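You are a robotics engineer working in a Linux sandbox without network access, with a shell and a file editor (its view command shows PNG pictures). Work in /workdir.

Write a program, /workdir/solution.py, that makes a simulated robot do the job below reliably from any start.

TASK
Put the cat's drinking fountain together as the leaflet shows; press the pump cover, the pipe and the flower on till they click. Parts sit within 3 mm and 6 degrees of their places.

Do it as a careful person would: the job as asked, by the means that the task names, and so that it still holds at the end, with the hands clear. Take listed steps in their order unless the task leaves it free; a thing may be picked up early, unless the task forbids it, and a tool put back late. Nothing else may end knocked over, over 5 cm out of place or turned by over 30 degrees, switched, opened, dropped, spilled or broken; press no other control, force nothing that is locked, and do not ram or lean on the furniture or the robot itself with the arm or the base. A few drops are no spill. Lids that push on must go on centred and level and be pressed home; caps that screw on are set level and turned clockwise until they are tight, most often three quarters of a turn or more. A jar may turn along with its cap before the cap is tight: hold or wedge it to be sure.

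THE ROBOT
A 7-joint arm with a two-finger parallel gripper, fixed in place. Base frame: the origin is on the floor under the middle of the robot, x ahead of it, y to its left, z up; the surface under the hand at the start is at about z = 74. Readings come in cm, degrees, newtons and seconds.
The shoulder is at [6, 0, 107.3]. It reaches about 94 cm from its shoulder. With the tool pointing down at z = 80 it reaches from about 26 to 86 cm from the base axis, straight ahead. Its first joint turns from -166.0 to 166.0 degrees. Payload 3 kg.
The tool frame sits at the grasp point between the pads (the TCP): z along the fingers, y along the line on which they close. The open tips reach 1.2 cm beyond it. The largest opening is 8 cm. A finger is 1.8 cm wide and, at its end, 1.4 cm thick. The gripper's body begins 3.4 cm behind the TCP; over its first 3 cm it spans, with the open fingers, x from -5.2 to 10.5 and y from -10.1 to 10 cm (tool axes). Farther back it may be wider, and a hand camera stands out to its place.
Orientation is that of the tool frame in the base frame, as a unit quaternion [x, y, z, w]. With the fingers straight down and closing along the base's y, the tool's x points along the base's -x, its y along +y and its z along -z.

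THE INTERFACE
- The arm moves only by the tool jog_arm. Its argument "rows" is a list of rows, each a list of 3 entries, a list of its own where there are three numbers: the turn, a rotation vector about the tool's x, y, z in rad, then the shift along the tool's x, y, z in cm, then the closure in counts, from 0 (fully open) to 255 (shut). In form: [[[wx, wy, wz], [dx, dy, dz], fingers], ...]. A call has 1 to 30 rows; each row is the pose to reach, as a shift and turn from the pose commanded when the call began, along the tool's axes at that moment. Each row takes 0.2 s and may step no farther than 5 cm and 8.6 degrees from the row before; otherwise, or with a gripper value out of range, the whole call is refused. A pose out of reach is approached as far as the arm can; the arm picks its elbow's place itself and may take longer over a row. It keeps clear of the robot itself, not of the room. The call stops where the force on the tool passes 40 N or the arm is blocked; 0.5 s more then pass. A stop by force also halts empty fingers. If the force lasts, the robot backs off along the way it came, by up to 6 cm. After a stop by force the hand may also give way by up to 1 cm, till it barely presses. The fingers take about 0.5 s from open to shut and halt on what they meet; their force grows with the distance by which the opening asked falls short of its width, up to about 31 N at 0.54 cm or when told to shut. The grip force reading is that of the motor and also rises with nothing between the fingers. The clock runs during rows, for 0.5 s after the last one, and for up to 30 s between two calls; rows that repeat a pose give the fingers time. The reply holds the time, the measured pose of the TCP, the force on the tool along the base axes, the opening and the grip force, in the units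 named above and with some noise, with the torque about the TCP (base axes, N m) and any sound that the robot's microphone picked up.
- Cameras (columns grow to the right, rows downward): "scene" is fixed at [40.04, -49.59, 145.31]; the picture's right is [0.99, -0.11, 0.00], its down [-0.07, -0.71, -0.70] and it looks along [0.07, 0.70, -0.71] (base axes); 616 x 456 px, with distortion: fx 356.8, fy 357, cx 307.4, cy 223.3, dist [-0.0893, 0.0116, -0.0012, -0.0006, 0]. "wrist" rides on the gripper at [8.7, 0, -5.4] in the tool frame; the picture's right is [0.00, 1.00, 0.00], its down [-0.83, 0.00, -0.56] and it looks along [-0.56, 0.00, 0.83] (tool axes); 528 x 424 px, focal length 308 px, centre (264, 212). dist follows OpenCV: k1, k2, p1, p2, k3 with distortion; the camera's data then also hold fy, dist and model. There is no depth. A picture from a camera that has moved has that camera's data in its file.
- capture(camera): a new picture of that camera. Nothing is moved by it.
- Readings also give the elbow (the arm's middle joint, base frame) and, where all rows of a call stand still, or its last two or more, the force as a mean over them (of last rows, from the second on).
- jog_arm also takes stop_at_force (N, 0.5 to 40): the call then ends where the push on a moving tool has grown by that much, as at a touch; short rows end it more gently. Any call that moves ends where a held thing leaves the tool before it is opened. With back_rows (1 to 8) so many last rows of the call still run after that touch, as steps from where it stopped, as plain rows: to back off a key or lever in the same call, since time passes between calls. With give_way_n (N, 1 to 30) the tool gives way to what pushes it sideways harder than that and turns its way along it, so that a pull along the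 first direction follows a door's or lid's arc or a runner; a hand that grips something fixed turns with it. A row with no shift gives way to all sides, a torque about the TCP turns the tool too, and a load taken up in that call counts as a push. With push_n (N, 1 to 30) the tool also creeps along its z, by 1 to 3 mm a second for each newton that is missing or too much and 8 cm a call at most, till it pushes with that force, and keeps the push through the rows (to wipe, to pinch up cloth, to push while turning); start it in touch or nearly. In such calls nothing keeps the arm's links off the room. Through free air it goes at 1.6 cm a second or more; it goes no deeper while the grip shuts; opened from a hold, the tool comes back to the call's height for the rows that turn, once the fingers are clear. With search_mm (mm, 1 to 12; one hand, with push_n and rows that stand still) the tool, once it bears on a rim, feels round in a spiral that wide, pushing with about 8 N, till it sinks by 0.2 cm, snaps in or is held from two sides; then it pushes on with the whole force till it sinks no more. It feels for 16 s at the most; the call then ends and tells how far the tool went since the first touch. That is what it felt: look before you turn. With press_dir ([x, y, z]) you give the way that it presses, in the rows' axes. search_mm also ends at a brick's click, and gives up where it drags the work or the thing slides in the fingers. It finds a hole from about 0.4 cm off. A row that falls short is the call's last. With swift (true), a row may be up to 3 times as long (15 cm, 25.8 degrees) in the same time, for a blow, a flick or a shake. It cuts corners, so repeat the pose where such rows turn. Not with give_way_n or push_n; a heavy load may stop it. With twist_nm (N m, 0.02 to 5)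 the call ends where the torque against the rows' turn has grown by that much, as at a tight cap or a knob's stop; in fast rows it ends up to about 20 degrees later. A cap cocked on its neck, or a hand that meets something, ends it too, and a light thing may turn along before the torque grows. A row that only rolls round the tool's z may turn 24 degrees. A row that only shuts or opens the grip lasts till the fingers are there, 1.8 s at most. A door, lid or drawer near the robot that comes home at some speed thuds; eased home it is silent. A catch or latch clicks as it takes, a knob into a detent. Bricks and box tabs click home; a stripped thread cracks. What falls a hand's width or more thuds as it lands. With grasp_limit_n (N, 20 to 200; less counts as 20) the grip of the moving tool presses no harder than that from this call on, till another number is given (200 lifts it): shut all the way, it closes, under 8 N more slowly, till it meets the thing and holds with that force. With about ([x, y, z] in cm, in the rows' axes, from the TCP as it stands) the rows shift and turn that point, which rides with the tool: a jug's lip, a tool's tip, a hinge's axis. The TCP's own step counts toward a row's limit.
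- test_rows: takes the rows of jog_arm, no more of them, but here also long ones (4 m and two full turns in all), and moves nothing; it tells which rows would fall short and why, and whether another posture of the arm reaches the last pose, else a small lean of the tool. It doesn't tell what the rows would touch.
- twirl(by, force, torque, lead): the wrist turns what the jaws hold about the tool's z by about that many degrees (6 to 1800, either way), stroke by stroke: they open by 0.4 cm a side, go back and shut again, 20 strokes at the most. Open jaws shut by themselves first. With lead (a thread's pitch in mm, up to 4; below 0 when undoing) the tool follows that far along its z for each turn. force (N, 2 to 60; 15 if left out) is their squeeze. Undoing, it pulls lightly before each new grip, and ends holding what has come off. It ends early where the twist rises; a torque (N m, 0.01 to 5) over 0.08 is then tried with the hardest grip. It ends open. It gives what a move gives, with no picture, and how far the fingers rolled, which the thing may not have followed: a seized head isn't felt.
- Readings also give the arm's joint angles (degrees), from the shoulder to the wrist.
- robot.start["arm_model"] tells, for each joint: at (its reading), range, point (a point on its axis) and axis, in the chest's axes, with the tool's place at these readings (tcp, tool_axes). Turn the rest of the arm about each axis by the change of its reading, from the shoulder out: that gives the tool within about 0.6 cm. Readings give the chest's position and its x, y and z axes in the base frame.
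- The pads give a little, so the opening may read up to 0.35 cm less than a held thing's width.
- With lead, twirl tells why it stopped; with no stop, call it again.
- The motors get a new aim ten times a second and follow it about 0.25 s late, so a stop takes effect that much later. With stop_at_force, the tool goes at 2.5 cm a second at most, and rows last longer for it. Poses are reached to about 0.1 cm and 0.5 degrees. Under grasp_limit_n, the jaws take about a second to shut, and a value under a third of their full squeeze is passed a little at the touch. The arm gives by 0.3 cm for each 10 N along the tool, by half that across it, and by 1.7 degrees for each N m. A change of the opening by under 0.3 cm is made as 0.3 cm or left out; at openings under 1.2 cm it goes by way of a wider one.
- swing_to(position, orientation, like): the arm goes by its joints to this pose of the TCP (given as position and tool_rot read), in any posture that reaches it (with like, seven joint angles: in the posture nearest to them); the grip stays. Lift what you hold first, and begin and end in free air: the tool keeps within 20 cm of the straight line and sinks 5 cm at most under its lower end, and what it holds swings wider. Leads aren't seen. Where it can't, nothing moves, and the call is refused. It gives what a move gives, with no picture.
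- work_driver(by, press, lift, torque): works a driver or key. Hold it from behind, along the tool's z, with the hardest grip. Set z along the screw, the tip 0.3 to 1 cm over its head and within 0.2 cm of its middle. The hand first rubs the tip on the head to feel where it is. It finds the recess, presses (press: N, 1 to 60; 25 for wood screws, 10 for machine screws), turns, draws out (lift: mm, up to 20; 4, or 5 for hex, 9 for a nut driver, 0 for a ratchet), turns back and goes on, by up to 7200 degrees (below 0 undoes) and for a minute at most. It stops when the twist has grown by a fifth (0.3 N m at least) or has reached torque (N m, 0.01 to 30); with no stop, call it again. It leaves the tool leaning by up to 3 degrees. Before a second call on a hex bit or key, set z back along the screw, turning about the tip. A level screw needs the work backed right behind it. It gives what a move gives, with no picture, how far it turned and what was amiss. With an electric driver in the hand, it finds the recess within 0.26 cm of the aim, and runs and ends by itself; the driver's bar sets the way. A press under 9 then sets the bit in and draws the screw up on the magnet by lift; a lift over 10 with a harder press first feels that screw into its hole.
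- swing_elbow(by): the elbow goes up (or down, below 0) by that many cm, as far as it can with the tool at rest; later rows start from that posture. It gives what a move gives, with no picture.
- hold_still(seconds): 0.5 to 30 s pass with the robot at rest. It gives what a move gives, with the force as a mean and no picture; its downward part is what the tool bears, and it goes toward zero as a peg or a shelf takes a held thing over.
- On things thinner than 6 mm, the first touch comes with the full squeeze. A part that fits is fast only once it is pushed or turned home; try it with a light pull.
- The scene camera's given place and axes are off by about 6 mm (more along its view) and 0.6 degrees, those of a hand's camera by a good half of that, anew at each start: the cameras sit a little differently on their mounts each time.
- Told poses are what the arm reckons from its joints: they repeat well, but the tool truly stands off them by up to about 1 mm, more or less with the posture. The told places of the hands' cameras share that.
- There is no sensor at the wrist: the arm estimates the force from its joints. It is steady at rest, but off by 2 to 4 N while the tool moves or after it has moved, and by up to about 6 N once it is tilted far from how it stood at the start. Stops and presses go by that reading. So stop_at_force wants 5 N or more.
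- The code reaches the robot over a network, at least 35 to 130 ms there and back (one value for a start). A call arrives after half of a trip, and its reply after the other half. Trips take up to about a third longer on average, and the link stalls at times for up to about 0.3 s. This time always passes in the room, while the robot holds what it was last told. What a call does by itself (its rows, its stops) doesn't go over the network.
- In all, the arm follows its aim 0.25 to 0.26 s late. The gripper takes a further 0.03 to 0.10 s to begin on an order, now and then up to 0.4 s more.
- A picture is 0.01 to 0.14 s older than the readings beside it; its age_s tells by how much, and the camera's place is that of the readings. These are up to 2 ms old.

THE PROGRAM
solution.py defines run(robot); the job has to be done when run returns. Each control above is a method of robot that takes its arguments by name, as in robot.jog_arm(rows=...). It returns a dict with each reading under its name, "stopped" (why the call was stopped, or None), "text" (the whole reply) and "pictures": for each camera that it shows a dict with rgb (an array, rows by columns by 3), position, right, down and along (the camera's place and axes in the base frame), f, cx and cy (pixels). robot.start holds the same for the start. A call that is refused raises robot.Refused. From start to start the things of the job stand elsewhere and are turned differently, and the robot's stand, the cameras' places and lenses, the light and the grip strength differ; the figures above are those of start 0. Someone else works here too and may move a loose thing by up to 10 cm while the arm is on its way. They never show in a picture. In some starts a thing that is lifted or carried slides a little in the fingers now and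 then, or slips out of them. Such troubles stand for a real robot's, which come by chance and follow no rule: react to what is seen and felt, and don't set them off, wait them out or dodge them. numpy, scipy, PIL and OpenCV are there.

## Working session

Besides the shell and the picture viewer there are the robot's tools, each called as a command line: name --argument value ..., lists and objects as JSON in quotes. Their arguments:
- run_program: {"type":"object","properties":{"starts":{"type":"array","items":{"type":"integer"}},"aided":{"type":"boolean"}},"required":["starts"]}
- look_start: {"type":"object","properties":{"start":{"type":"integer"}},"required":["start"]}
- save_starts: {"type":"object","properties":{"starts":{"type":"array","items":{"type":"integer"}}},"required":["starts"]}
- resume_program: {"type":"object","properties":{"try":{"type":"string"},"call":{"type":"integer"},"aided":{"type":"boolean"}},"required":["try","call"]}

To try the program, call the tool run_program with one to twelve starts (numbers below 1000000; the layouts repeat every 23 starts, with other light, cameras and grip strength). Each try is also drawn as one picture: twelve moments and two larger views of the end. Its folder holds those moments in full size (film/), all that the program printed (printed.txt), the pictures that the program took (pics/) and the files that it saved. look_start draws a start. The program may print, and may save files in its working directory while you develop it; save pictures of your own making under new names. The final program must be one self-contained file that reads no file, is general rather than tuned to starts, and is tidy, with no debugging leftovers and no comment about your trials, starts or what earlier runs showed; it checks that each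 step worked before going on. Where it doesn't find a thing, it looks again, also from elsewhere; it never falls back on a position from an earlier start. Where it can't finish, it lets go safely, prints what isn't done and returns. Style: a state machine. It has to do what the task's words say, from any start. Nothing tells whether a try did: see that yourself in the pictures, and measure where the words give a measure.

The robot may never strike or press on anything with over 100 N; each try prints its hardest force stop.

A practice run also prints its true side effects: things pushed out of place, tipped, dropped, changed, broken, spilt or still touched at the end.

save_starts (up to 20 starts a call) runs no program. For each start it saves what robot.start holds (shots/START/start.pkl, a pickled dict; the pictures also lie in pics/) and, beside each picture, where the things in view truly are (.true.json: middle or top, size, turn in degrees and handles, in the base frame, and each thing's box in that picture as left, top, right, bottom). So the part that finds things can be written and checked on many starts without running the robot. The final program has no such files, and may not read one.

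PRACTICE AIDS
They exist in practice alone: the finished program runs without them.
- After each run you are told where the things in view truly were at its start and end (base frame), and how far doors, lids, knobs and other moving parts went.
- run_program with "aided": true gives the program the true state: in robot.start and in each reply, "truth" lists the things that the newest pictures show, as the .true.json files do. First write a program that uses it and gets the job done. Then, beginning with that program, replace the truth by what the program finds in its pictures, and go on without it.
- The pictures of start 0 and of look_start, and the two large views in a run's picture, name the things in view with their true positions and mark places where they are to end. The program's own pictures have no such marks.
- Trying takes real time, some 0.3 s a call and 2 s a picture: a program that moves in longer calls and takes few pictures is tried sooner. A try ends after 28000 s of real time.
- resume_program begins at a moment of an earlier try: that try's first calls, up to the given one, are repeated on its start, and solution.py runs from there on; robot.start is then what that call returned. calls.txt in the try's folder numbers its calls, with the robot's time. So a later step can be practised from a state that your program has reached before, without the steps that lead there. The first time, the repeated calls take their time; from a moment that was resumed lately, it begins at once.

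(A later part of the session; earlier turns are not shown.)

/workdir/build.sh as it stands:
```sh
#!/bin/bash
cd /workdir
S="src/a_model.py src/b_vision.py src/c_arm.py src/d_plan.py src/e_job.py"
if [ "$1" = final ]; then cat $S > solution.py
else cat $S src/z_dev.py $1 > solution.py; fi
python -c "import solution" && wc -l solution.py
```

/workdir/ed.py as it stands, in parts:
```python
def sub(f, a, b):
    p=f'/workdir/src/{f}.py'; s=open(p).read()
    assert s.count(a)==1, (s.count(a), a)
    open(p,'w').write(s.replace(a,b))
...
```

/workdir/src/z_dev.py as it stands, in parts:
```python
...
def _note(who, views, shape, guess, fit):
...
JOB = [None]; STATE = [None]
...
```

```bash
cd /workdir && sed -n 330,641p src/e_job.py; cat src/z_dev.py
```

```text
                    break
        raise Trouble('there is no free place on the table')

    def put_down(self):
        part, arm = self.part, self.arm
        landing = plan_landing(part.shape, self.held)
        if landing is None:
            raise Trouble('the part cannot be put down as it is held')
        stance, pose = self.free_spot(landing)
        self.carry_low(stance.p)
        self.travel(stance.shifted(3.0 * UP))
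        with suppress(Trouble):
            self.check_hold(self.eye.look())
        update = plan_landing(part.shape, self.held)
        if update is not None and update.rest == landing.rest and abs(update.lean - landing.lean) < 15:
            stance = replace(stance, lean=update.lean).at_height(update.tcp_height)
        arm.move(stance.shifted(2.0 * UP))
        if arm.lower(stance.shifted(-0.08 * UP), pace=0.15) and arm.pose.p[2] > stance.p[2] + 1.2:
            self.spots = [spot for spot in self.spots if apart(spot, stance.p) > part.shape.size + 5]
            raise Trouble('the place is not free')
        self.let_go(self.grasp.opening)
        self.world.poses[part.name] = pose
        arm.rise(6.0, pace=2.0)

    def home(self):
        """Where the due part's foot is to end."""
        part = self.due
        base = self.world.poses[part.onto]
        if part.kind != 'filter':
            return at_height(base.p, TABLE + part.seat)
        wells = [base.apply([side * WELL_OFFSET, 0, 0]) for side in (1, -1)]
        filled = [self.world.poses[name].p for name in self.placed if kind_of(name) == 'filter']
        well = max(wells, key=lambda w: min([apart(w, p) for p in filled], default=radius(w)))
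        return at_height(well, TABLE + part.seat)

    def aim(self, height):
        """The stance that holds the part level with its foot over its home, at a height over the table."""
        nominal = self.part.tips + TIP
        lean = bearing(-self.held.axis[[2, 0]])
        grip = self.held.apply(nominal * UP)
        if abs(lean) > 8 or abs(grip[0]) > 0.7 or not -0.35 < grip[2] < 0.5:
            raise Trouble('the part has slid in the fingers')
        return self.stance_for(at_height(self.home(), TABLE + height), self.seat_yaw, lean * (abs(lean) > 1.5))

    def press_home(self, clicks):
        for push in (20, 26, 30):
            if self.arm.clicks == clicks:
                self.arm.hold(10, push_n=push)
        if self.arm.clicks == clicks:
            self.arm.ease_off()
            self.arm.lower(self.arm.stance.shifted(-1.3 * UP), pace=0.06, force=32.0)
        if self.arm.clicks == clicks:
            raise Trouble('it does not click')

    # ------------------------------------------------------------ the states

    def on_survey(self):
        self.arm.grip(OPEN)
        self.arm.keep_elbow_up()
        self.arm.rise(SURVEY_HEIGHT - self.arm.pose.p[2])
        self.world, self.survey_views = World(), []
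        for sweep in SWEEPS:
            self.survey_views += self.sweep(*sweep)
            if self.eye.white is None:
                self.eye.learn_colours(self.survey_views)
            leaflet = find_leaflet(self.survey_views)
            if leaflet is not None:
                self.world.poses['leaflet'] = leaflet
            missing = self.take_stock(self.survey_views, ['basin'] + [part.name for part in PARTS])
            if not missing:
                break
        if 'dish' in missing or 'basin' in missing:
            raise Trouble('not found: ' + ', '.join(missing))
        return State.CALIBRATE

    def on_calibrate(self):
        dish, views = self.world.poses['dish'], []
        over = Stance(at_height(dish.p, TABLE + 11.0), azimuth(dish.p))
        high = over.shifted(7 * UP)
        turned = [[replace(over, yaw=over.yaw + twist).shifted(h * UP) for h in (0, 3, 6)] for twist in (-85, 0, 90)]
        for options in ([high.shifted(5 * heading(over.yaw)), high], *turned):
            self.travel(self.roomiest(options))
            views.append(self.eye.look())
        change, dish = self.eye.calibrate(views, dish)
        for view in self.survey_views:
            view.camera = view.camera * change
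        for name, pose in list(self.world.poses.items()):
            nearest = min(self.survey_views, key=lambda v: abs(azimuth(v.tool.p) - azimuth(pose.p)))
            views, spread = (self.survey_views, 0.0) if name == 'leaflet' else ([nearest], 1.2)
            fit = measure(views, from_afar(kind_of(name)), pose, spread=spread)
            if fit.support > 0.4:
                self.world.poses[name] = fit.pose
        self.world.poses['dish'] = dish
        if 'pipe' in self.world.poses:
            self.find_stand(self.survey_views, self.world.poses['pipe'].p)
        self.spots = find_table(self.survey_views, [pose.p for pose in self.world.poses.values()])
        self.eye.memory = [*self.survey_views, self.look_at_basin()]
        return State.NEXT

    def on_next(self):
        if len(self.placed) == len(PARTS):
            return State.FINISH
        self.part, self.last_place = self.due, None
        self.setbacks = self.approaches = 0
        return State.APPROACH

    def on_search(self):
        """Looks for a lost part in the basin if it was lost there, round its last place, then over the whole table."""
        part, near, tried = self.part, self.last_place, []
        self.arm.spread(OPEN)
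        views = chain(() if near is None else self.views_of(at_height(near, TABLE), 30.0, 3),
                      *(self.sweep(*sweep) for sweep in SWEEPS))
        looks = ((view, TABLE) for view in views)
        if near is not None and apart(near, self.world.poses['basin'].p) < 13:
            view = self.look_at_basin()
            if part is self.due and not part.clicks and self.at_home(view, Pose(self.home()), 0.55) is not None:
                self.world.poses[part.name] = Pose(self.home())
                return State.CHECK
            looks = chain([(view, self.world.floor(self.world.poses['basin'].apply([5, 0, 0]))[2])], looks)
        for view, level in looks:
            shape, blockers = from_afar(part.kind), self.blockers(view)
            fits = [recognise(view, shape, self.world.floor(place), blockers)
                    for place in strays(view, shape, blockers, level)]
            for fit in sorted(fits, key=lambda f: -f.support):
                place = fit.pose.apply(shape.middle)
                if fit.support > 0.25 and all(apart(place, other) > 2.0 for other in tried):
                    tried.append(place)
                    pose = self.inspect(fit.pose)
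                    if pose is not None:
                        self.world.poses[part.name] = pose
                        return State.APPROACH
        self.setbacks += 2
        raise Trouble('the part is nowhere to be seen')

    def on_approach(self):
        """Chooses a grasp and measures the part from right above it."""
        part = self.part
        if part.name not in self.world.poses:
            return State.SEARCH
        self.approaches += 1
        if self.approaches > APPROACHES:
            raise Trouble('the part cannot be taken upright')
        others, pose = self.world.without(part.name), self.world.poses[part.name]
        self.last_place = pose.p
        grasp = plan_grasp(others, part, pose)
        if grasp is None and part is self.due:
            self.part = self.in_the_way() or part
            if self.part is not part:
                return State.APPROACH
        grasp = grasp or plan_drag(others, part, pose)
        if grasp is None:
            del self.world.poses[part.name]
            raise Trouble('the hand cannot get at the part')
        self.arm.spread(OPEN)
        self.travel(grasp.stance.shifted(LOOK_HEIGHT * UP))
        pose = self.locate(self.eye.look(), grasp.pose)
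        if pose is None:
            del self.world.poses[part.name]
            return State.SEARCH
        self.world.poses[part.name] = pose
        shift = pose.apply(part.shape.middle) - grasp.pose.apply(part.shape.middle)
        if np.linalg.norm(shift) > 0.6 or pose.turned_from(grasp.pose) > 6:
            return State.APPROACH
        self.grasp = replace(grasp, stance=grasp.stance.shifted(shift), pose=pose)
        return State.GRASP if grasp.drag is None else State.DRAG

    def on_drag(self):
        arm, stance, drag = self.arm, self.grasp.stance, self.grasp.drag
        arm.grip(0.0)
        arm.move(stance.shifted(1.5 * UP))
        arm.lower(stance.shifted(-1.0 * UP), force=5.0)
        way = [arm.pose.shifted(share * drag) for share in np.linspace(0, 1, 24)]
        arm.jog(way, push_n=6, press_dir=arm.pose.rot.inv().apply(-UP).tolist())
        arm.rise(3.0)
        self.world.poses[self.part.name] = self.grasp.pose.shifted(drag)
        return State.APPROACH

    def on_grasp(self):
        part, arm, grasp = self.part, self.arm, self.grasp
        del self.world.poses[part.name]
        arm.spread(grasp.opening)
        arm.move(grasp.stance.shifted(3.5 * UP))
        if arm.lower(grasp.stance, pace=0.5, force=8.0):
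            raise Trouble('the fingers met something on the way down')
        arm.settle(grasp.stance)
        view, pose = self.eye.look(), grasp.pose
        if self.in_sight(view, pose):
            fit = measure([view], part.shape, pose, (0.03, 0.1, 0.001), 0.2, self.blockers(view))
            if fit.support < 0.35:
                raise Trouble('the part is no longer between the fingers')
            pose = fit.pose
        arm.grip(FOAM_GRIP * grasp.width if part.soft else 0.0)
        if not (0.8 if grasp.regrasps or part.soft else grasp.width - 0.6) < arm.gap < grasp.width + 0.3:
            raise Trouble(f'the fingers closed to {arm.gap:.1f} cm')
        self.held, self.depth_error = squared(view.tool.inv() * pose, part.shape), np.zeros(3)
        arm.rise(2.2, pace=1.0)
        self.check_hold(self.eye.look())
        return State.SET_DOWN if grasp.regrasps or part is not self.due else State.CARRY

    def on_set_down(self):
        self.put_down()
        self.part = self.due
        if self.seat_yaw is not None:
            self.seat_yaw = None
            self.arm.spread(OPEN)
            self.look_at_basin()
        return State.APPROACH

    def on_carry(self):
        """Brings the part over its home and sees that the basin is still there, unless the part hides it."""
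        part, home = self.part, self.home()
        twists = [0, 20, -20, 45, -45, 90, -90]
        if part.kind == 'filter':
            twists = wrap(self.world.poses['tray'].yaw - azimuth(home), 180) + np.array([0, 180])
        foot = at_height(home, TABLE + max(part.entry, 7.8) + 2.0)
        hover = self.roomiest([self.stance_for(foot, azimuth(home) + twist, 0.0) for twist in twists])
        self.seat_yaw = hover.yaw
        self.carry_low(hover.p)
        self.travel(hover)
        view = self.eye.look()
        self.check_hold(view)
        shift = np.zeros(3) if part.wide else self.basin_shift(view)
        if shift is None:
            raise Trouble('the basin has been moved')
        if np.linalg.norm(shift[:2]) > 0.2:
            self.move_basin(shift)
        return State.INSERT

    def on_insert(self):
        part, arm, clicks = self.part, self.arm, self.arm.clicks
        entry = self.aim(part.entry + 0.7)
        arm.move(entry.at_height(arm.pose.p[2]), CARRY_PACE)
        if arm.lower(entry, pace=0.5, force=8.0):
            raise Trouble('the part met something on the way down')
        self.check_hold(self.eye.look())
        arm.settle(self.aim(part.entry + 0.4))
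        seat = self.aim(part.seat)
        depth = max(seat.p[2], LOWEST_IN_BASIN + 0.04 * abs(seat.lean))
        bottom = max(seat.p[2] - 0.2, LOWEST_IN_BASIN + 0.04 * abs(seat.lean))
        slack = 0.3 if part.clicks else 0.18
        if part.soft:
            arm.lower(self.aim(COVER_SHOULDER + 0.25))
            arm.grip(part.width - 0.28)
        for force in (12.0, 18.0) if part.soft else (6.0, 9.0):
            if arm.pose.p[2] > depth + slack:
                arm.lower(seat.at_height(bottom), force=force)
        for feel in () if part.soft else ({}, {'search_mm': 3}):
            if arm.pose.p[2] > depth + slack and arm.clicks == clicks:
                arm.hold(6, push_n=8, **feel)
                arm.lower(arm.stance.at_height(bottom))
        if arm.pose.p[2] > depth + slack + 0.05 and arm.clicks == clicks:
            raise Trouble('the part does not go in')
        if part.clicks:
            self.press_home(clicks)
        self.let_go(min(OPEN, part.width + 1.0))
        self.world.poses[part.name] = Pose(self.home(), turn('z', self.world.poses[part.name].yaw))
        self.seat_yaw = None
        arm.rise(4.0, pace=2.0)
        arm.spread(OPEN)
        return State.CHECK

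    def on_check(self):
        """Sees that the part sits in its place, and measures what the next one goes on."""
        part, poses = self.part, self.world.poses
        view = self.look_at_basin()
        pose = self.at_home(view, poses[part.name], 0.4)
        if pose is None:
            self.last_place = poses.pop(part.name).p
            fit = measure([view], part.shape, Pose(self.last_place + 0.5 * UP), FREE, 1.5, self.blockers(view))
            if fit.support > 0.5:
                poses[part.name] = fit.pose
            raise Trouble('the part is not in its place')
        poses[part.name] = pose
        if part.kind == 'dish':
            pipe = measure([view], SHAPES['pipe'], poses['pipe'], FLAT, 0.25, self.blockers(view, 'pipe'))
            poses['pipe'] = pipe.pose if pipe.support > 0.5 else poses['pipe']
        self.placed.append(part.name)
        self.eye.memory.append(self.look_at_basin() if part.kind == 'tray' else view)
        return State.NEXT

    def on_recover(self):
        """Backs away upwards; then puts down what is held, or goes for the part again."""
        arm = self.arm
        if self.spots is None:
            return State.SURVEY
        if self.held is not None and arm.gap < 0.6:
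            self.held, self.last_place = None, arm.pose.p
        if self.held is None and 0.6 < arm.gap and arm.counts > arm.counts_for(arm.gap) + 3:
            arm.grip(min(OPEN, arm.gap + 1.2))
        arm.ease_off()
        over_basin = apart(arm.pose.p, self.world.poses['basin'].p) < 10
        arm.rise(max(2.0, (CRUISE if over_basin else TABLE + 10) - arm.pose.p[2]), pace=2.0)
        if self.held is not None:
            return State.SET_DOWN
        self.part = self.due
        return State.APPROACH

    def on_finish(self):
        """Lets go of what is held, on a free place or else right where it is, and takes the hand away."""
        arm = self.arm
        if self.held is not None and arm.gap > 0.6:
            try:
                self.put_down()
            except Trouble:
                arm.lower(arm.stance.at_height(lowest_tcp(round(arm.stance.lean))), pace=0.4)
                self.let_go(min(OPEN, arm.gap + 1.2))
        arm.rise(max(2.0, CRUISE + 8 - arm.pose.p[2]))
        return None


def run(robot):
    Job(robot).run()


# ======================= development harness (not part of the final program)
import pickle, time, traceback, sys
np.set_printoptions(precision=2, suppress=True, linewidth=200)
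LOG = []
import builtins
_F = []
NOTES = []
def print(*a, **k):
    if not _F: _F.append(open('dev.txt', 'w'))
    builtins.print(*a, file=_F[0], flush=True)
    if sys._getframe(1).f_code.co_name == 'run' and not str(a[0]).startswith('corr'): NOTES.append(f'#{JOB[0].arm.robot.n} ' + ' '.join(map(str, a)))
_KIND = {'spout': 'flower'}
class _Spy:
    def __init__(s, robot):
        s.r = robot; s.start = robot.start; s.Refused = robot.Refused; s.n = 0; s.truth = robot.start.get('truth', [])
    def __getattr__(s, name):
        f = getattr(s.r, name)
        def g(**kw):
            r = f(**kw); s.n += 1
            if name == 'capture': s.truth = r.get('truth', []); s.pic = s.n
            skip = ('time_s','position','tool_rot','ft_force','torque','finger_gap','finger_force','joint angles','elbow','chest position','chest axes',"joints allow a turn about the tool's z of",'mean force','truth')
            ex = [l[:150] for l in r['text'].split('\n') if l.split(':')[0] not in skip and name != 'capture']
            opts = {k: v for k, v in kw.items() if k != 'rows'}
            if ex or r['stopped'] or (name == 'jog_arm' and opts):
                print(f"    #{s.n} t{r['time_s']:.0f} {opts} {r['position']} F{r['ft_force']} gap {r['finger_gap']} {r['finger_force']} {ex}")
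            return r
        return g
_measure = measure
def measure(views, shape, guess, *a, **k):
    fit = _measure(views, shape, guess, *a, **k)
    who = sys._getframe(1).f_code.co_name
    if who not in ('sightings', 'find_leaflet', 'calibrate', 'on_calibrate', 'confirm'): _note(who, views, shape, guess, fit)
    return fit
_confirm = confirm
def confirm(view, shape, guess, *a):
    fit = _confirm(view, shape, guess, *a)
    if sys._getframe(1).f_code.co_name == 'locate': _note('on_find', [view], shape, guess, fit)
    return fit
_recognise = recognise
def recognise(view, shape, place, *a):
    fit = _recognise(view, shape, place, *a); _note('recognise', [view], shape, Pose(place), fit); return fit
def _note(who, views, shape, guess, fit):
    k = next((k for k, v in SHAPES.items() if v.solids is shape.solids), '?')
    T = [t for t in getattr(views[0], 'truth', []) if _KIND.get(t['name'].split()[-1], t['name'].split()[-1]) == k]
    tx = ''
    if T:
        t = min(T, key=lambda t: apart(t['centre'], fit.pose.p))
        h = max(getattr(s, 'high') if isinstance(s, Tube) else s.high[2] for s in shape.solids)
        tx = f"err {fit.pose.apply(h / 2 * UP) - t['centre']} ttilt {t['tilt']}"
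    loc = views[0].tool.inv() * fit.pose
    print(f"  [{views[0].n}] {who} {k} sup {fit.support:.2f} d {fit.pose.p - guess.p} tilt {fit.pose.tilt:.1f} tool {loc.p} {tx}")
    LOG.append(('fit', who, k, views[0].n, (guess.p, guess.rot.as_quat()), (fit.pose.p, fit.pose.rot.as_quat()), fit.support))
_look = Eye.look
def look(self):
    v = _look(self); spy = self.arm.robot; v.truth = spy.truth; v.n = spy.n
    job = JOB[0]
    LOG.append(('view', v.n, dict(rgb=v.rgb, cam=(v.camera.p, v.camera.rot.as_quat()), tool=(v.tool.p, v.tool.rot.as_quat()), f=v.focal, c=v.centre, gap=v.gap, white=v.white, hue=v.table_hue, truth=v.truth,
        world={k: (p.p, p.rot.as_quat()) for k, p in job.world.poses.items()}, held=None if job.held is None else (job.held.p, job.held.rot.as_quat()), step=job.part.name, state=STATE[0])))
    return v
Eye.look = look
JOB = [None]; STATE = [None]
def _wrap(name):
    f = getattr(Job, name)
    def g(self):
        STATE[0] = name
        a = self.arm
        print(f"{name} {self.part.name} #{a.robot.n} t{a.reading['time_s']:.0f} cpu{time.process_time():.0f}" + (f" grasp {self.grasp.stance.polar} n{self.grasp.regrasps}" if name == 'on_grasp' else ''))
        LOG.append(('state', name, a.robot.n, _snapshot(self)))
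        return f(self)
    setattr(Job, name, g)
def _pack(p): return None if p is None else (p.p, p.rot.as_quat())
def _snapshot(j):
    return dict(world={k: _pack(p) for k, p in j.world.poses.items()}, held=_pack(j.held), placed=list(j.placed), mount=_pack(j.eye.mount), corr=_pack(j.eye.correction), white=j.eye.white, hue=j.eye.table_hue, counts=j.arm.counts)
for _n in [n for n in vars(Job) if n.startswith('on_')]: _wrap(_n)
def run(robot):
    JOB[0] = job = Job(_Spy(robot))
    try:
        job.run()
    except Exception:
        print(traceback.format_exc())
    finally:
        print('corr', job.eye.correction.p, np.degrees(job.eye.correction.rot.as_rotvec()), 'white', job.eye.white, job.eye.table_hue)
        for e in LOG:
            if e[0] == 'view': e[2]['rgb'] = cv2.imencode('.png', e[2]['rgb'])[1]
        pickle.dump(LOG, open('log.pkl', 'wb'))
        builtins.print(' | '.join(NOTES))
```

run_program --starts '[8,10,11,6,3,23]' --aided true

```text
start 8: the program ran to its end; ended at 241 s after 142 calls; force stops 0; side effects: fo foam is still touched; picture: runs/028_start8/film.png
truly, at the start (base frame, cm): fountain basin middle [57.1, 14.1, 77.9], turned -84.0 degrees; fountain pump middle [68.8, 59.6, 75.6], turned 60.0 degrees; pump impeller middle [66.6, 48.5, 75.6], turned -128.0 degrees; foam ring middle [50.7, 61.3, 75.1], turned -53.0 degrees; filter tray middle [52.5, -7.5, 75.0], turned 12.0 degrees; carbon filter middle [67.0, -10.9, 74.7], turned -82.0 degrees; carbon filter middle [77.9, -8.9, 74.7], turned 58.0 degrees; drinking dish middle [52.9, 35.5, 75.4], turned -77.0 degrees; pump cover middle [76.3, -25.9, 75.5], turned 91.0 degrees; riser pipe middle [58.7, 52.9, 77.7], turned -76.0 degrees; flower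 spout middle [55.7, -22.3, 75.2], turned -82.0 degrees; leaflet middle [78.5, 23.2, 87.3], turned -79.0 degrees
truly, at the end (base frame, cm): fountain basin middle [57.1, 14.1, 77.9], turned -84.0 degrees; foam ring middle [50.7, 61.3, 77.3], turned -53.0 degrees; filter tray middle [52.5, -7.5, 75.0], turned 12.0 degrees; carbon filter middle [67.0, -10.9, 74.7], turned -82.0 degrees; carbon filter middle [77.9, -8.9, 74.7], turned 58.0 degrees; drinking dish middle [52.9, 35.5, 75.4], turned -77.0 degrees; pump cover middle [57.0, 14.1, 79.0], turned 127.0 degrees; riser pipe middle [58.7, 52.9, 77.7], turned -76.0 degrees; flower spout middle [55.7, -22.3, 75.2], turned -82.0 degrees; drying stand middle [55.3, 52.0, 75.1], turned -166.0 degrees
#142 Traceback (most recent call last):
  File "solution.py", line 2022, in run
    job.run()
    ~~~~~~~^^
  File "solution.py", line 1361, in run
    state = getattr(self, 'on_' + state.name.lower())()
  File "solution.py", line 2013, in g
    return f(self)
  File "solution.py", line 1827, in on_grasp
    self.check_hold(self.eye.look())
    ~~~~~~~~~~~~~~~^^^^^^^^^^^^^^^^^
  File "solution.py", line 1574, in check_hold
    fit = fit_from(0, (0.1, 0.1, 3.0), 0.25)
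  File "solution.py", line 1572, in fit_from
    return measure([view], shape, guess, freedom, spread, blockers, view.tool.rot.as_matrix().T[[0, 2]])
  File "solution.py", line 1976, in measure
    if who not in ('sightings', 'find_leaflet', 'calibrate', 'on_calibrate', 'confirm'): _note(who, views, shape, guess, fit)
                                                                                         ~~~~~^^^^^^^^^^^^^^^^^^^^^^^^^^^^^^^
  File "solution.py", line 1995, in _note
    print(f"  [{views[0].n}] {who} {k} sup {fit.support:.2f} d {fit.pose.p - guess.p} tilt {fit.pose.tilt:.1f} tool {loc.p} {tx}")
                ^^^^^^^^^^
AttributeError: 'View' object has no attribute 'n'

start 10: the program ran to its end; ended at 227 s after 136 calls; force stops 0; side effects: fo foam is still touched; picture: runs/028_start10/film.png
truly, at the start (base frame, cm): fountain basin middle [51.5, 22.2, 77.9], turned -141.0 degrees; fountain pump middle [27.4, 48.3, 75.6], turned 16.0 degrees; pump impeller middle [62.7, 64.3, 75.6], turned -13.0 degrees; foam ring middle [50.8, 54.0, 75.1], turned 53.0 degrees; filter tray middle [60.2, -0.4, 75.0], turned -58.0 degrees; carbon filter middle [92.6, -6.4, 74.7], turned -74.0 degrees; carbon filter middle [74.1, -9.8, 74.7], turned 78.0 degrees; drinking dish middle [39.9, 39.8, 75.4], turned -148.0 degrees; pump cover middle [66.8, 26.2, 75.5], turned -162.0 degrees; riser pipe middle [51.4, 66.6, 77.7], turned -66.0 degrees; flower spout middle [76.9, 6.4, 75.2], turned 70.0 degrees
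truly, at the end (base frame, cm): fountain basin middle [51.5, 22.2, 77.9], turned -141.0 degrees; foam ring middle [50.8, 54.1, 77.3], turned 51.0 degrees; filter tray middle [60.2, -0.4, 75.0], turned -58.0 degrees; drinking dish middle [39.9, 39.8, 75.4], turned -148.0 degrees; riser pipe middle [51.4, 66.6, 77.7], turned -66.0 degrees; drying stand middle [48.2, 65.2, 75.1], turned -156.0 degrees; leaflet middle [85.5, 40.6, 87.3], turned -56.0 degrees
#136 Traceback (most recent call last):
  File "solution.py", line 2022, in run
    job.run()
    ~~~~~~~^^
  File "solution.py", line 1361, in run
    state = getattr(self, 'on_' + state.name.lower())()
  File "solution.py", line 2013, in g
    return f(self)
  File "solution.py", line 1827, in on_grasp
    self.check_hold(self.eye.look())
    ~~~~~~~~~~~~~~~^^^^^^^^^^^^^^^^^
  File "solution.py", line 1574, in check_hold
    fit = fit_from(0, (0.1, 0.1, 3.0), 0.25)
  File "solution.py", line 1572, in fit_from
    return measure([view], shape, guess, freedom, spread, blockers, view.tool.rot.as_matrix().T[[0, 2]])
  File "solution.py", line 1976, in measure
    if who not in ('sightings', 'find_leaflet', 'calibrate', 'on_calibrate', 'confirm'): _note(who, views, shape, guess, fit)
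                                                                                         ~~~~~^^^^^^^^^^^^^^^^^^^^^^^^^^^^^^^
  File "solution.py", line 1995, in _note
    print(f"  [{views[0].n}] {who} {k} sup {fit.support:.2f} d {fit.pose.p - guess.p} tilt {fit.pose.tilt:.1f} tool {loc.p} {tx}")
                ^^^^^^^^^^
AttributeError: 'View' object has no attribute 'n'

start 11: the program ran to its end; ended at 295 s after 167 calls; force stops 0; side effects: fo foam is still touched; picture: runs/028_start11/film.png
truly, at the start (base frame, cm): fountain basin middle [57.0, -19.0, 77.9], turned -100.0 degrees; fountain pump middle [81.1, 9.9, 75.6], turned -136.0 degrees; pump impeller middle [37.7, -9.4, 75.6], turned 166.0 degrees; foam ring middle [45.1, 7.8, 75.1], turned 56.0 degrees; filter tray middle [48.3, -42.8, 75.0], turned -18.0 degrees; carbon filter middle [50.9, -67.9, 74.7], turned -1.0 degrees; carbon filter middle [51.4, -59.3, 74.7], turned -122.0 degrees; drinking dish middle [64.2, 1.9, 75.4], turned -104.0 degrees; pump cover middle [70.2, -26.3, 75.5], turned 16.0 degrees; riser pipe middle [71.5, 18.6, 77.7], turned -77.0 degrees; flower spout middle [65.8, -42.8, 75.2], turned -72.0 degrees
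truly, at the end (base frame, cm): fountain basin middle [57.0, -19.0, 77.9], turned -100.0 degrees; fountain pump middle [57.0, -19.1, 76.2], turned -164.0 degrees; foam ring middle [45.1, 7.8, 77.3], turned 56.0 degrees; filter tray middle [48.3, -42.8, 75.0], turned -18.0 degrees; carbon filter middle [50.9, -67.9, 74.7], turned -1.0 degrees; carbon filter middle [51.4, -59.3, 74.7], turned -122.0 degrees; drinking dish middle [64.2, 1.9, 75.4], turned -104.0 degrees; pump cover middle [57.0, -19.1, 79.0], turned 53.0 degrees; riser pipe middle [71.5, 18.6, 77.7], turned -77.0 degrees; flower spout middle [65.8, -42.8, 75.2], turned -72.0 degrees; drying stand middle [68.1, 17.8, 75.1], turned -167.0 degrees
#167 Traceback (most recent call last):
  File "solution.py", line 2022, in run
    job.run()
    ~~~~~~~^^
  File "solution.py", line 1361, in run
    state = getattr(self, 'on_' + state.name.lower())()
  File "solution.py", line 2013, in g
    return f(self)
  File "solution.py", line 1827, in on_grasp
    self.check_hold(self.eye.look())
    ~~~~~~~~~~~~~~~^^^^^^^^^^^^^^^^^
  File "solution.py", line 1574, in check_hold
    fit = fit_from(0, (0.1, 0.1, 3.0), 0.25)
  File "solution.py", line 1572, in fit_from
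    return measure([view], shape, guess, freedom, spread, blockers, view.tool.rot.as_matrix().T[[0, 2]])
  File "solution.py", line 1976, in measure
    if who not in ('sightings', 'find_leaflet', 'calibrate', 'on_calibrate', 'confirm'): _note(who, views, shape, guess, fit)
                                                                                         ~~~~~^^^^^^^^^^^^^^^^^^^^^^^^^^^^^^^
  File "solution.py", line 1995, in _note
    print(f"  [{views[0].n}] {who} {k} sup {fit.support:.2f} d {fit.pose.p - guess.p} tilt {fit.pose.tilt:.1f} tool {loc.p} {tx}")
                ^^^^^^^^^^
AttributeError: 'View' object has no attribute 'n'

start 6: the program ran to its end; ended at 189 s after 117 calls; force stops 0; side effects: fo foam is still touched; picture: runs/028_start6/film.png
truly, at the start (base frame, cm): fountain basin middle [55.5, 26.5, 77.9], turned 36.0 degrees; fountain pump middle [58.2, 52.7, 75.6], turned -94.0 degrees; pump impeller middle [39.3, 33.0, 75.6], turned 78.0 degrees; foam ring middle [32.8, 57.8, 75.1], turned 20.0 degrees; filter tray middle [63.7, 5.0, 75.0], turned 175.0 degrees; carbon filter middle [66.0, -15.8, 74.7], turned -31.0 degrees; carbon filter middle [80.3, -9.2, 74.7], turned 35.0 degrees; drinking dish middle [45.9, 45.4, 75.4], turned -58.0 degrees; pump cover middle [62.3, 43.9, 75.5], turned 2.0 degrees; riser pipe middle [52.9, 67.2, 77.7], turned -78.0 degrees; flower spout middle [78.1, 24.7, 75.2], turned -81.0 degrees
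truly, at the end (base frame, cm): fountain basin middle [55.5, 26.5, 77.9], turned 36.0 degrees; fountain pump middle [55.5, 26.4, 76.2], turned -115.0 degrees; foam ring middle [32.7, 57.8, 77.3], turned 19.0 degrees; filter tray middle [63.7, 5.0, 75.0], turned 175.0 degrees; carbon filter middle [66.0, -15.8, 74.7], turned -31.0 degrees; carbon filter middle [80.3, -9.2, 74.7], turned 35.0 degrees; drinking dish middle [45.9, 45.4, 75.4], turned -58.0 degrees; pump cover middle [55.5, 26.4, 79.0], turned 2.0 degrees; riser pipe middle [52.9, 67.2, 77.7], turned -78.0 degrees; flower spout middle [78.1, 24.7, 75.2], turned -81.0 degrees; drying stand middle [49.5, 66.5, 75.1], turned -168.0 degrees
#117 Traceback (most recent call last):
  File "solution.py", line 2022, in run
    job.run()
    ~~~~~~~^^
  File "solution.py", line 1361, in run
    state = getattr(self, 'on_' + state.name.lower())()
  File "solution.py", line 2013, in g
    return f(self)
  File "solution.py", line 1827, in on_grasp
    self.check_hold(self.eye.look())
    ~~~~~~~~~~~~~~~^^^^^^^^^^^^^^^^^
  File "solution.py", line 1574, in check_hold
    fit = fit_from(0, (0.1, 0.1, 3.0), 0.25)
  File "solution.py", line 1572, in fit_from
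    return measure([view], shape, guess, freedom, spread, blockers, view.tool.rot.as_matrix().T[[0, 2]])
  File "solution.py", line 1976, in measure
    if who not in ('sightings', 'find_leaflet', 'calibrate', 'on_calibrate', 'confirm'): _note(who, views, shape, guess, fit)
                                                                                         ~~~~~^^^^^^^^^^^^^^^^^^^^^^^^^^^^^^^
  File "solution.py", line 1995, in _note
    print(f"  [{views[0].n}] {who} {k} sup {fit.support:.2f} d {fit.pose.p - guess.p} tilt {fit.pose.tilt:.1f} tool {loc.p} {tx}")
                ^^^^^^^^^^
AttributeError: 'View' object has no attribute 'n'

start 3: the program ran to its end; ended at 203 s after 125 calls; force stops 0; side effects: fo foam is still touched; picture: runs/028_start3/film.png
truly, at the start (base frame, cm): fountain basin middle [54.6, -25.1, 77.9], turned -102.0 degrees; fountain pump middle [45.5, 15.6, 75.6], turned 117.0 degrees; pump impeller middle [81.8, -0.5, 75.6], turned -18.0 degrees; foam ring middle [81.1, 8.2, 75.1], turned -37.0 degrees; filter tray middle [49.4, -44.4, 75.0], turned -8.0 degrees; carbon filter middle [34.3, -48.7, 74.7], turned 110.0 degrees; carbon filter middle [73.4, -53.0, 74.7], turned -140.0 degrees; drinking dish middle [45.0, 0.6, 75.4], turned -91.0 degrees; pump cover middle [31.4, -31.2, 75.5], turned 89.0 degrees; riser pipe middle [71.5, 5.9, 77.7], turned -95.0 degrees; flower spout middle [55.8, -60.7, 75.2], turned -134.0 degrees
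truly, at the end (base frame, cm): fountain basin middle [54.6, -25.1, 77.9], turned -102.0 degrees; foam ring middle [81.1, 8.2, 77.3], turned -37.0 degrees; filter tray middle [49.4, -44.4, 75.0], turned -8.0 degrees; carbon filter middle [34.3, -48.7, 74.7], turned 110.0 degrees; carbon filter middle [73.4, -53.0, 74.7], turned -140.0 degrees; drinking dish middle [45.0, 0.6, 75.4], turned -91.0 degrees; pump cover middle [54.6, -25.1, 79.0], turned 112.0 degrees; riser pipe middle [71.5, 5.9, 77.7], turned -95.0 degrees; flower spout middle [55.8, -60.7, 75.2], turned -134.0 degrees; drying stand middle [68.0, 6.2, 75.1], turned 175.0 degrees; leaflet middle [82.0, -26.7, 87.3], turned -109.0 degrees
#125 Traceback (most recent call last):
  File "solution.py", line 2022, in run
    job.run()
    ~~~~~~~^^
  File "solution.py", line 1361, in run
    state = getattr(self, 'on_' + state.name.lower())()
  File "solution.py", line 2013, in g
    return f(self)
  File "solution.py", line 1827, in on_grasp
    self.check_hold(self.eye.look())
    ~~~~~~~~~~~~~~~^^^^^^^^^^^^^^^^^
  File "solution.py", line 1574, in check_hold
    fit = fit_from(0, (0.1, 0.1, 3.0), 0.25)
  File "solution.py", line 1572, in fit_from
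    return measure([view], shape, guess, freedom, spread, blockers, view.tool.rot.as_matrix().T[[0, 2]])
  File "solution.py", line 1976, in measure
    if who not in ('sightings', 'find_leaflet', 'calibrate', 'on_calibrate', 'confirm'): _note(who, views, shape, guess, fit)
                                                                                         ~~~~~^^^^^^^^^^^^^^^^^^^^^^^^^^^^^^^
  File "solution.py", line 1995, in _note
    print(f"  [{views[0].n}] {who} {k} sup {fit.support:.2f} d {fit.pose.p - guess.p} tilt {fit.pose.tilt:.1f} tool {loc.p} {tx}")
                ^^^^^^^^^^
AttributeError: 'View' object has no attribute 'n'

start 23: the program ran to its end; ended at 242 s after 142 calls; force stops 0; side effects: fo foam is still touched; picture: runs/028_start23/film.png
truly, at the start (base frame, cm): fountain basin middle [54.6, 9.1, 77.9], turned -100.0 degrees; fountain pump middle [61.4, 59.8, 75.6], turned -137.0 degrees; pump impeller middle [72.3, 34.3, 75.6], turned 36.0 degrees; foam ring middle [37.7, 50.2, 75.1], turned -175.0 degrees; filter tray middle [58.4, -12.9, 75.0], turned 91.0 degrees; carbon filter middle [66.4, -28.5, 74.7], turned 6.0 degrees; carbon filter middle [79.3, -9.3, 74.7], turned 95.0 degrees; drinking dish middle [54.5, 30.5, 75.4], turned 84.0 degrees; pump cover middle [71.6, 8.1, 75.5], turned 102.0 degrees; riser pipe middle [71.0, 44.4, 77.7], turned -87.0 degrees; flower spout middle [45.5, -25.8, 75.2], turned 103.0 degrees
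truly, at the end (base frame, cm): fountain basin middle [54.6, 9.1, 77.9], turned -100.0 degrees; fountain pump middle [54.6, 9.1, 76.2], turned -173.0 degrees; foam ring middle [37.6, 50.2, 77.3], turned -177.0 degrees; carbon filter middle [79.3, -9.3, 74.7], turned 95.0 degrees; drinking dish middle [54.5, 30.5, 75.4], turned 84.0 degrees; pump cover middle [54.6, 9.1, 79.0], turned -29.0 degrees; riser pipe middle [71.0, 44.4, 77.7], turned -87.0 degrees; drying stand middle [67.5, 44.2, 75.1], turned -177.0 degrees
#142 Traceback (most recent call last):
  File "solution.py", line 2022, in run
    job.run()
    ~~~~~~~^^
  File "solution.py", line 1361, in run
    state = getattr(self, 'on_' + state.name.lower())()
  File "solution.py", line 2013, in g
    return f(self)
  File "solution.py", line 1827, in on_grasp
    self.check_hold(self.eye.look())
    ~~~~~~~~~~~~~~~^^^^^^^^^^^^^^^^^
  File "solution.py", line 1574, in check_hold
    fit = fit_from(0, (0.1, 0.1, 3.0), 0.25)
  File "solution.py", line 1572, in fit_from
    return measure([view], shape, guess, freedom, spread, blockers, view.tool.rot.as_matrix().T[[0, 2]])
  File "solution.py", line 1976, in measure
    if who not in ('sightings', 'find_leaflet', 'calibrate', 'on_calibrate', 'confirm'): _note(who, views, shape, guess, fit)
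                                                                                         ~~~~~^^^^^^^^^^^^^^^^^^^^^^^^^^^^^^^
  File "solution.py", line 1995, in _note
    print(f"  [{views[0].n}] {who} {k} sup {fit.support:.2f} d {fit.pose.p - guess.p} tilt {fit.pose.tilt:.1f} tool {loc.p} {tx}")
                ^^^^^^^^^^
AttributeError: 'View' object has no attribute 'n'
```

```bash
cd /workdir && cat ed.py && python - <<'E'
from ed import *
sub('src/z_dev.py', "def _note(who, views, shape, guess, fit):\n", "def _note(who, views, shape, guess, fit):\n    if not hasattr(views[0], 'n'): views[0].n, views[0].truth = JOB[0].arm.robot.pic, JOB[0].arm.robot.truth\n")
sub('src/z_dev.py', "NOTES.append(f'#{JOB[0].arm.robot.n} ' + ' '.join(map(str, a)))", "NOTES.append(f'#{JOB[0].arm.robot.n} ' + ' '.join(map(str, a))[-160:])")
E
./build.sh
```

```text
def sub(f, a, b):
    p=f'/workdir/src/{f}.py'; s=open(p).read()
    assert s.count(a)==1, (s.count(a), a)
    open(p,'w').write(s.replace(a,b))
def block(f, start, end, b):
    p=f'/workdir/src/{f}.py'; s=open(p).read()
    assert s.count(start)==1, (s.count(start), start)
    i=s.index(start); j=s.index(end,i+len(start))
    open(p,'w').write(s[:i]+b+s[j:])
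2030 solution.pyTraceback (most recent call last):
  File "<stdin>", line 2, in <module>
  File "/workdir/ed.py", line 2, in sub
    p=f'/workdir/src/{f}.py'; s=open(p).read()
                                ~~~~^^^
FileNotFoundError: [Errno 2] No such file or directory: '/workdir/src/src/z_dev.py.py'
```

```bash
cd /workdir && python - <<'E'
from ed import *
sub('z_dev', "def _note(who, views, shape, guess, fit):\n", "def _note(who, views, shape, guess, fit):\n    if not hasattr(views[0], 'n'): views[0].n, views[0].truth = JOB[0].arm.robot.pic, JOB[0].arm.robot.truth\n")
sub('z_dev', "NOTES.append(f'#{JOB[0].arm.robot.n} ' + ' '.join(map(str, a)))", "NOTES.append(f'#{JOB[0].arm.robot.n} ' + ' '.join(map(str, a))[-160:])")
E
./build.sh
```

```text
2031 solution.py
```

run_program --starts '[8,10,11]' --aided true

```text
start 8: the program ran to its end; ended at 944 s after 484 calls; force stops 0; side effects: none; picture: runs/029_start8/film.png
truly, at the start (base frame, cm): fountain basin middle [57.1, 14.1, 77.9], turned -84.0 degrees; fountain pump middle [68.8, 59.6, 75.6], turned 60.0 degrees; pump impeller middle [66.6, 48.5, 75.6], turned -128.0 degrees; foam ring middle [50.7, 61.3, 75.1], turned -53.0 degrees; filter tray middle [52.5, -7.5, 75.0], turned 12.0 degrees; carbon filter middle [67.0, -10.9, 74.7], turned -82.0 degrees; carbon filter middle [77.9, -8.9, 74.7], turned 58.0 degrees; drinking dish middle [52.9, 35.5, 75.4], turned -77.0 degrees; pump cover middle [76.3, -25.9, 75.5], turned 91.0 degrees; riser pipe middle [58.7, 52.9, 77.7], turned -76.0 degrees; flower spout middle [55.7, -22.3, 75.2], turned -82.0 degrees; leaflet middle [78.5, 23.2, 87.3], turned -79.0 degrees
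truly, at the end (base frame, cm): drinking dish middle [52.9, 35.5, 75.4], turned -77.0 degrees; riser pipe middle [58.7, 52.9, 77.7], turned -76.0 degrees
#109 cover: the part is no longer between the fingers | #186 ring: the part does not go in | #282 ring: the part is nowhere to be seen | #385 ring: the part is nowhere to be seen | #483 ring: the part is nowhere to be seen | #484 Not done: ring, pipe, tray, filter 1, filter 2, dish, flower

start 10: the program ran to its end; ended at 743 s after 386 calls; force stops 0; side effects: none; picture: runs/029_start10/film.png
truly, at the start (base frame, cm): fountain basin middle [51.5, 22.2, 77.9], turned -141.0 degrees; fountain pump middle [27.4, 48.3, 75.6], turned 16.0 degrees; pump impeller middle [62.7, 64.3, 75.6], turned -13.0 degrees; foam ring middle [50.8, 54.0, 75.1], turned 53.0 degrees; filter tray middle [60.2, -0.4, 75.0], turned -58.0 degrees; carbon filter middle [92.6, -6.4, 74.7], turned -74.0 degrees; carbon filter middle [74.1, -9.8, 74.7], turned 78.0 degrees; drinking dish middle [39.9, 39.8, 75.4], turned -148.0 degrees; pump cover middle [66.8, 26.2, 75.5], turned -162.0 degrees; riser pipe middle [51.4, 66.6, 77.7], turned -66.0 degrees; flower spout middle [76.9, 6.4, 75.2], turned 70.0 degrees
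truly, at the end (base frame, cm): fountain basin middle [51.5, 22.2, 77.9], turned -141.0 degrees; fountain pump middle [51.5, 22.1, 76.2], turned -23.0 degrees; foam ring middle [52.2, 21.2, 79.4], turned 31.0 degrees; filter tray middle [60.2, -0.4, 75.0], turned -58.0 degrees; carbon filter middle [92.6, -6.4, 74.7], turned -74.0 degrees; carbon filter middle [74.1, -9.8, 74.7], turned 78.0 degrees; drinking dish middle [39.9, 39.8, 75.4], turned -148.0 degrees; pump cover middle [51.5, 22.1, 79.0], turned 66.0 degrees; riser pipe middle [51.4, 66.6, 77.7], turned -66.0 degrees; flower spout middle [76.9, 6.4, 75.2], turned 70.0 degrees
#138 ring: the part is not to be seen in the fingers | #166 ring: the part is not to be seen in the fingers | #241 ring: the part is nowhere to be seen | #319 ring: the part is nowhere to be seen | #385 ring: the part is nowhere to be seen | #386 Not done: ring, pipe, tray, filter 1, filter 2, dish, flower

start 11: the program ran to its end; ended at 837 s after 408 calls; force stops 0; side effects: none; picture: runs/029_start11/film.png
truly, at the start (base frame, cm): fountain basin middle [57.0, -19.0, 77.9], turned -100.0 degrees; fountain pump middle [81.1, 9.9, 75.6], turned -136.0 degrees; pump impeller middle [37.7, -9.4, 75.6], turned 166.0 degrees; foam ring middle [45.1, 7.8, 75.1], turned 56.0 degrees; filter tray middle [48.3, -42.8, 75.0], turned -18.0 degrees; carbon filter middle [50.9, -67.9, 74.7], turned -1.0 degrees; carbon filter middle [51.4, -59.3, 74.7], turned -122.0 degrees; drinking dish middle [64.2, 1.9, 75.4], turned -104.0 degrees; pump cover middle [70.2, -26.3, 75.5], turned 16.0 degrees; riser pipe middle [71.5, 18.6, 77.7], turned -77.0 degrees; flower spout middle [65.8, -42.8, 75.2], turned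 -72.0 degrees
truly, at the end (base frame, cm): fountain basin middle [57.0, -19.0, 77.9], turned -100.0 degrees; fountain pump middle [57.0, -19.0, 76.2], turned -164.0 degrees; foam ring middle [56.9, -19.3, 79.5], turned 24.0 degrees; filter tray middle [48.3, -42.8, 75.0], turned -18.0 degrees; carbon filter middle [50.9, -67.9, 74.7], turned -1.0 degrees; carbon filter middle [51.4, -59.3, 74.7], turned -122.0 degrees; drinking dish middle [64.2, 1.9, 75.4], turned -104.0 degrees; pump cover middle [57.0, -19.0, 79.0], turned -4.0 degrees; flower spout middle [65.8, -42.8, 75.2], turned -72.0 degrees
#180 ring: the part does not go in | #274 ring: the part is nowhere to be seen | #337 ring: the part is nowhere to be seen | #407 ring: the part is nowhere to be seen | #408 Not done: ring, pipe, tray, filter 1, filter 2, dish, flower
```

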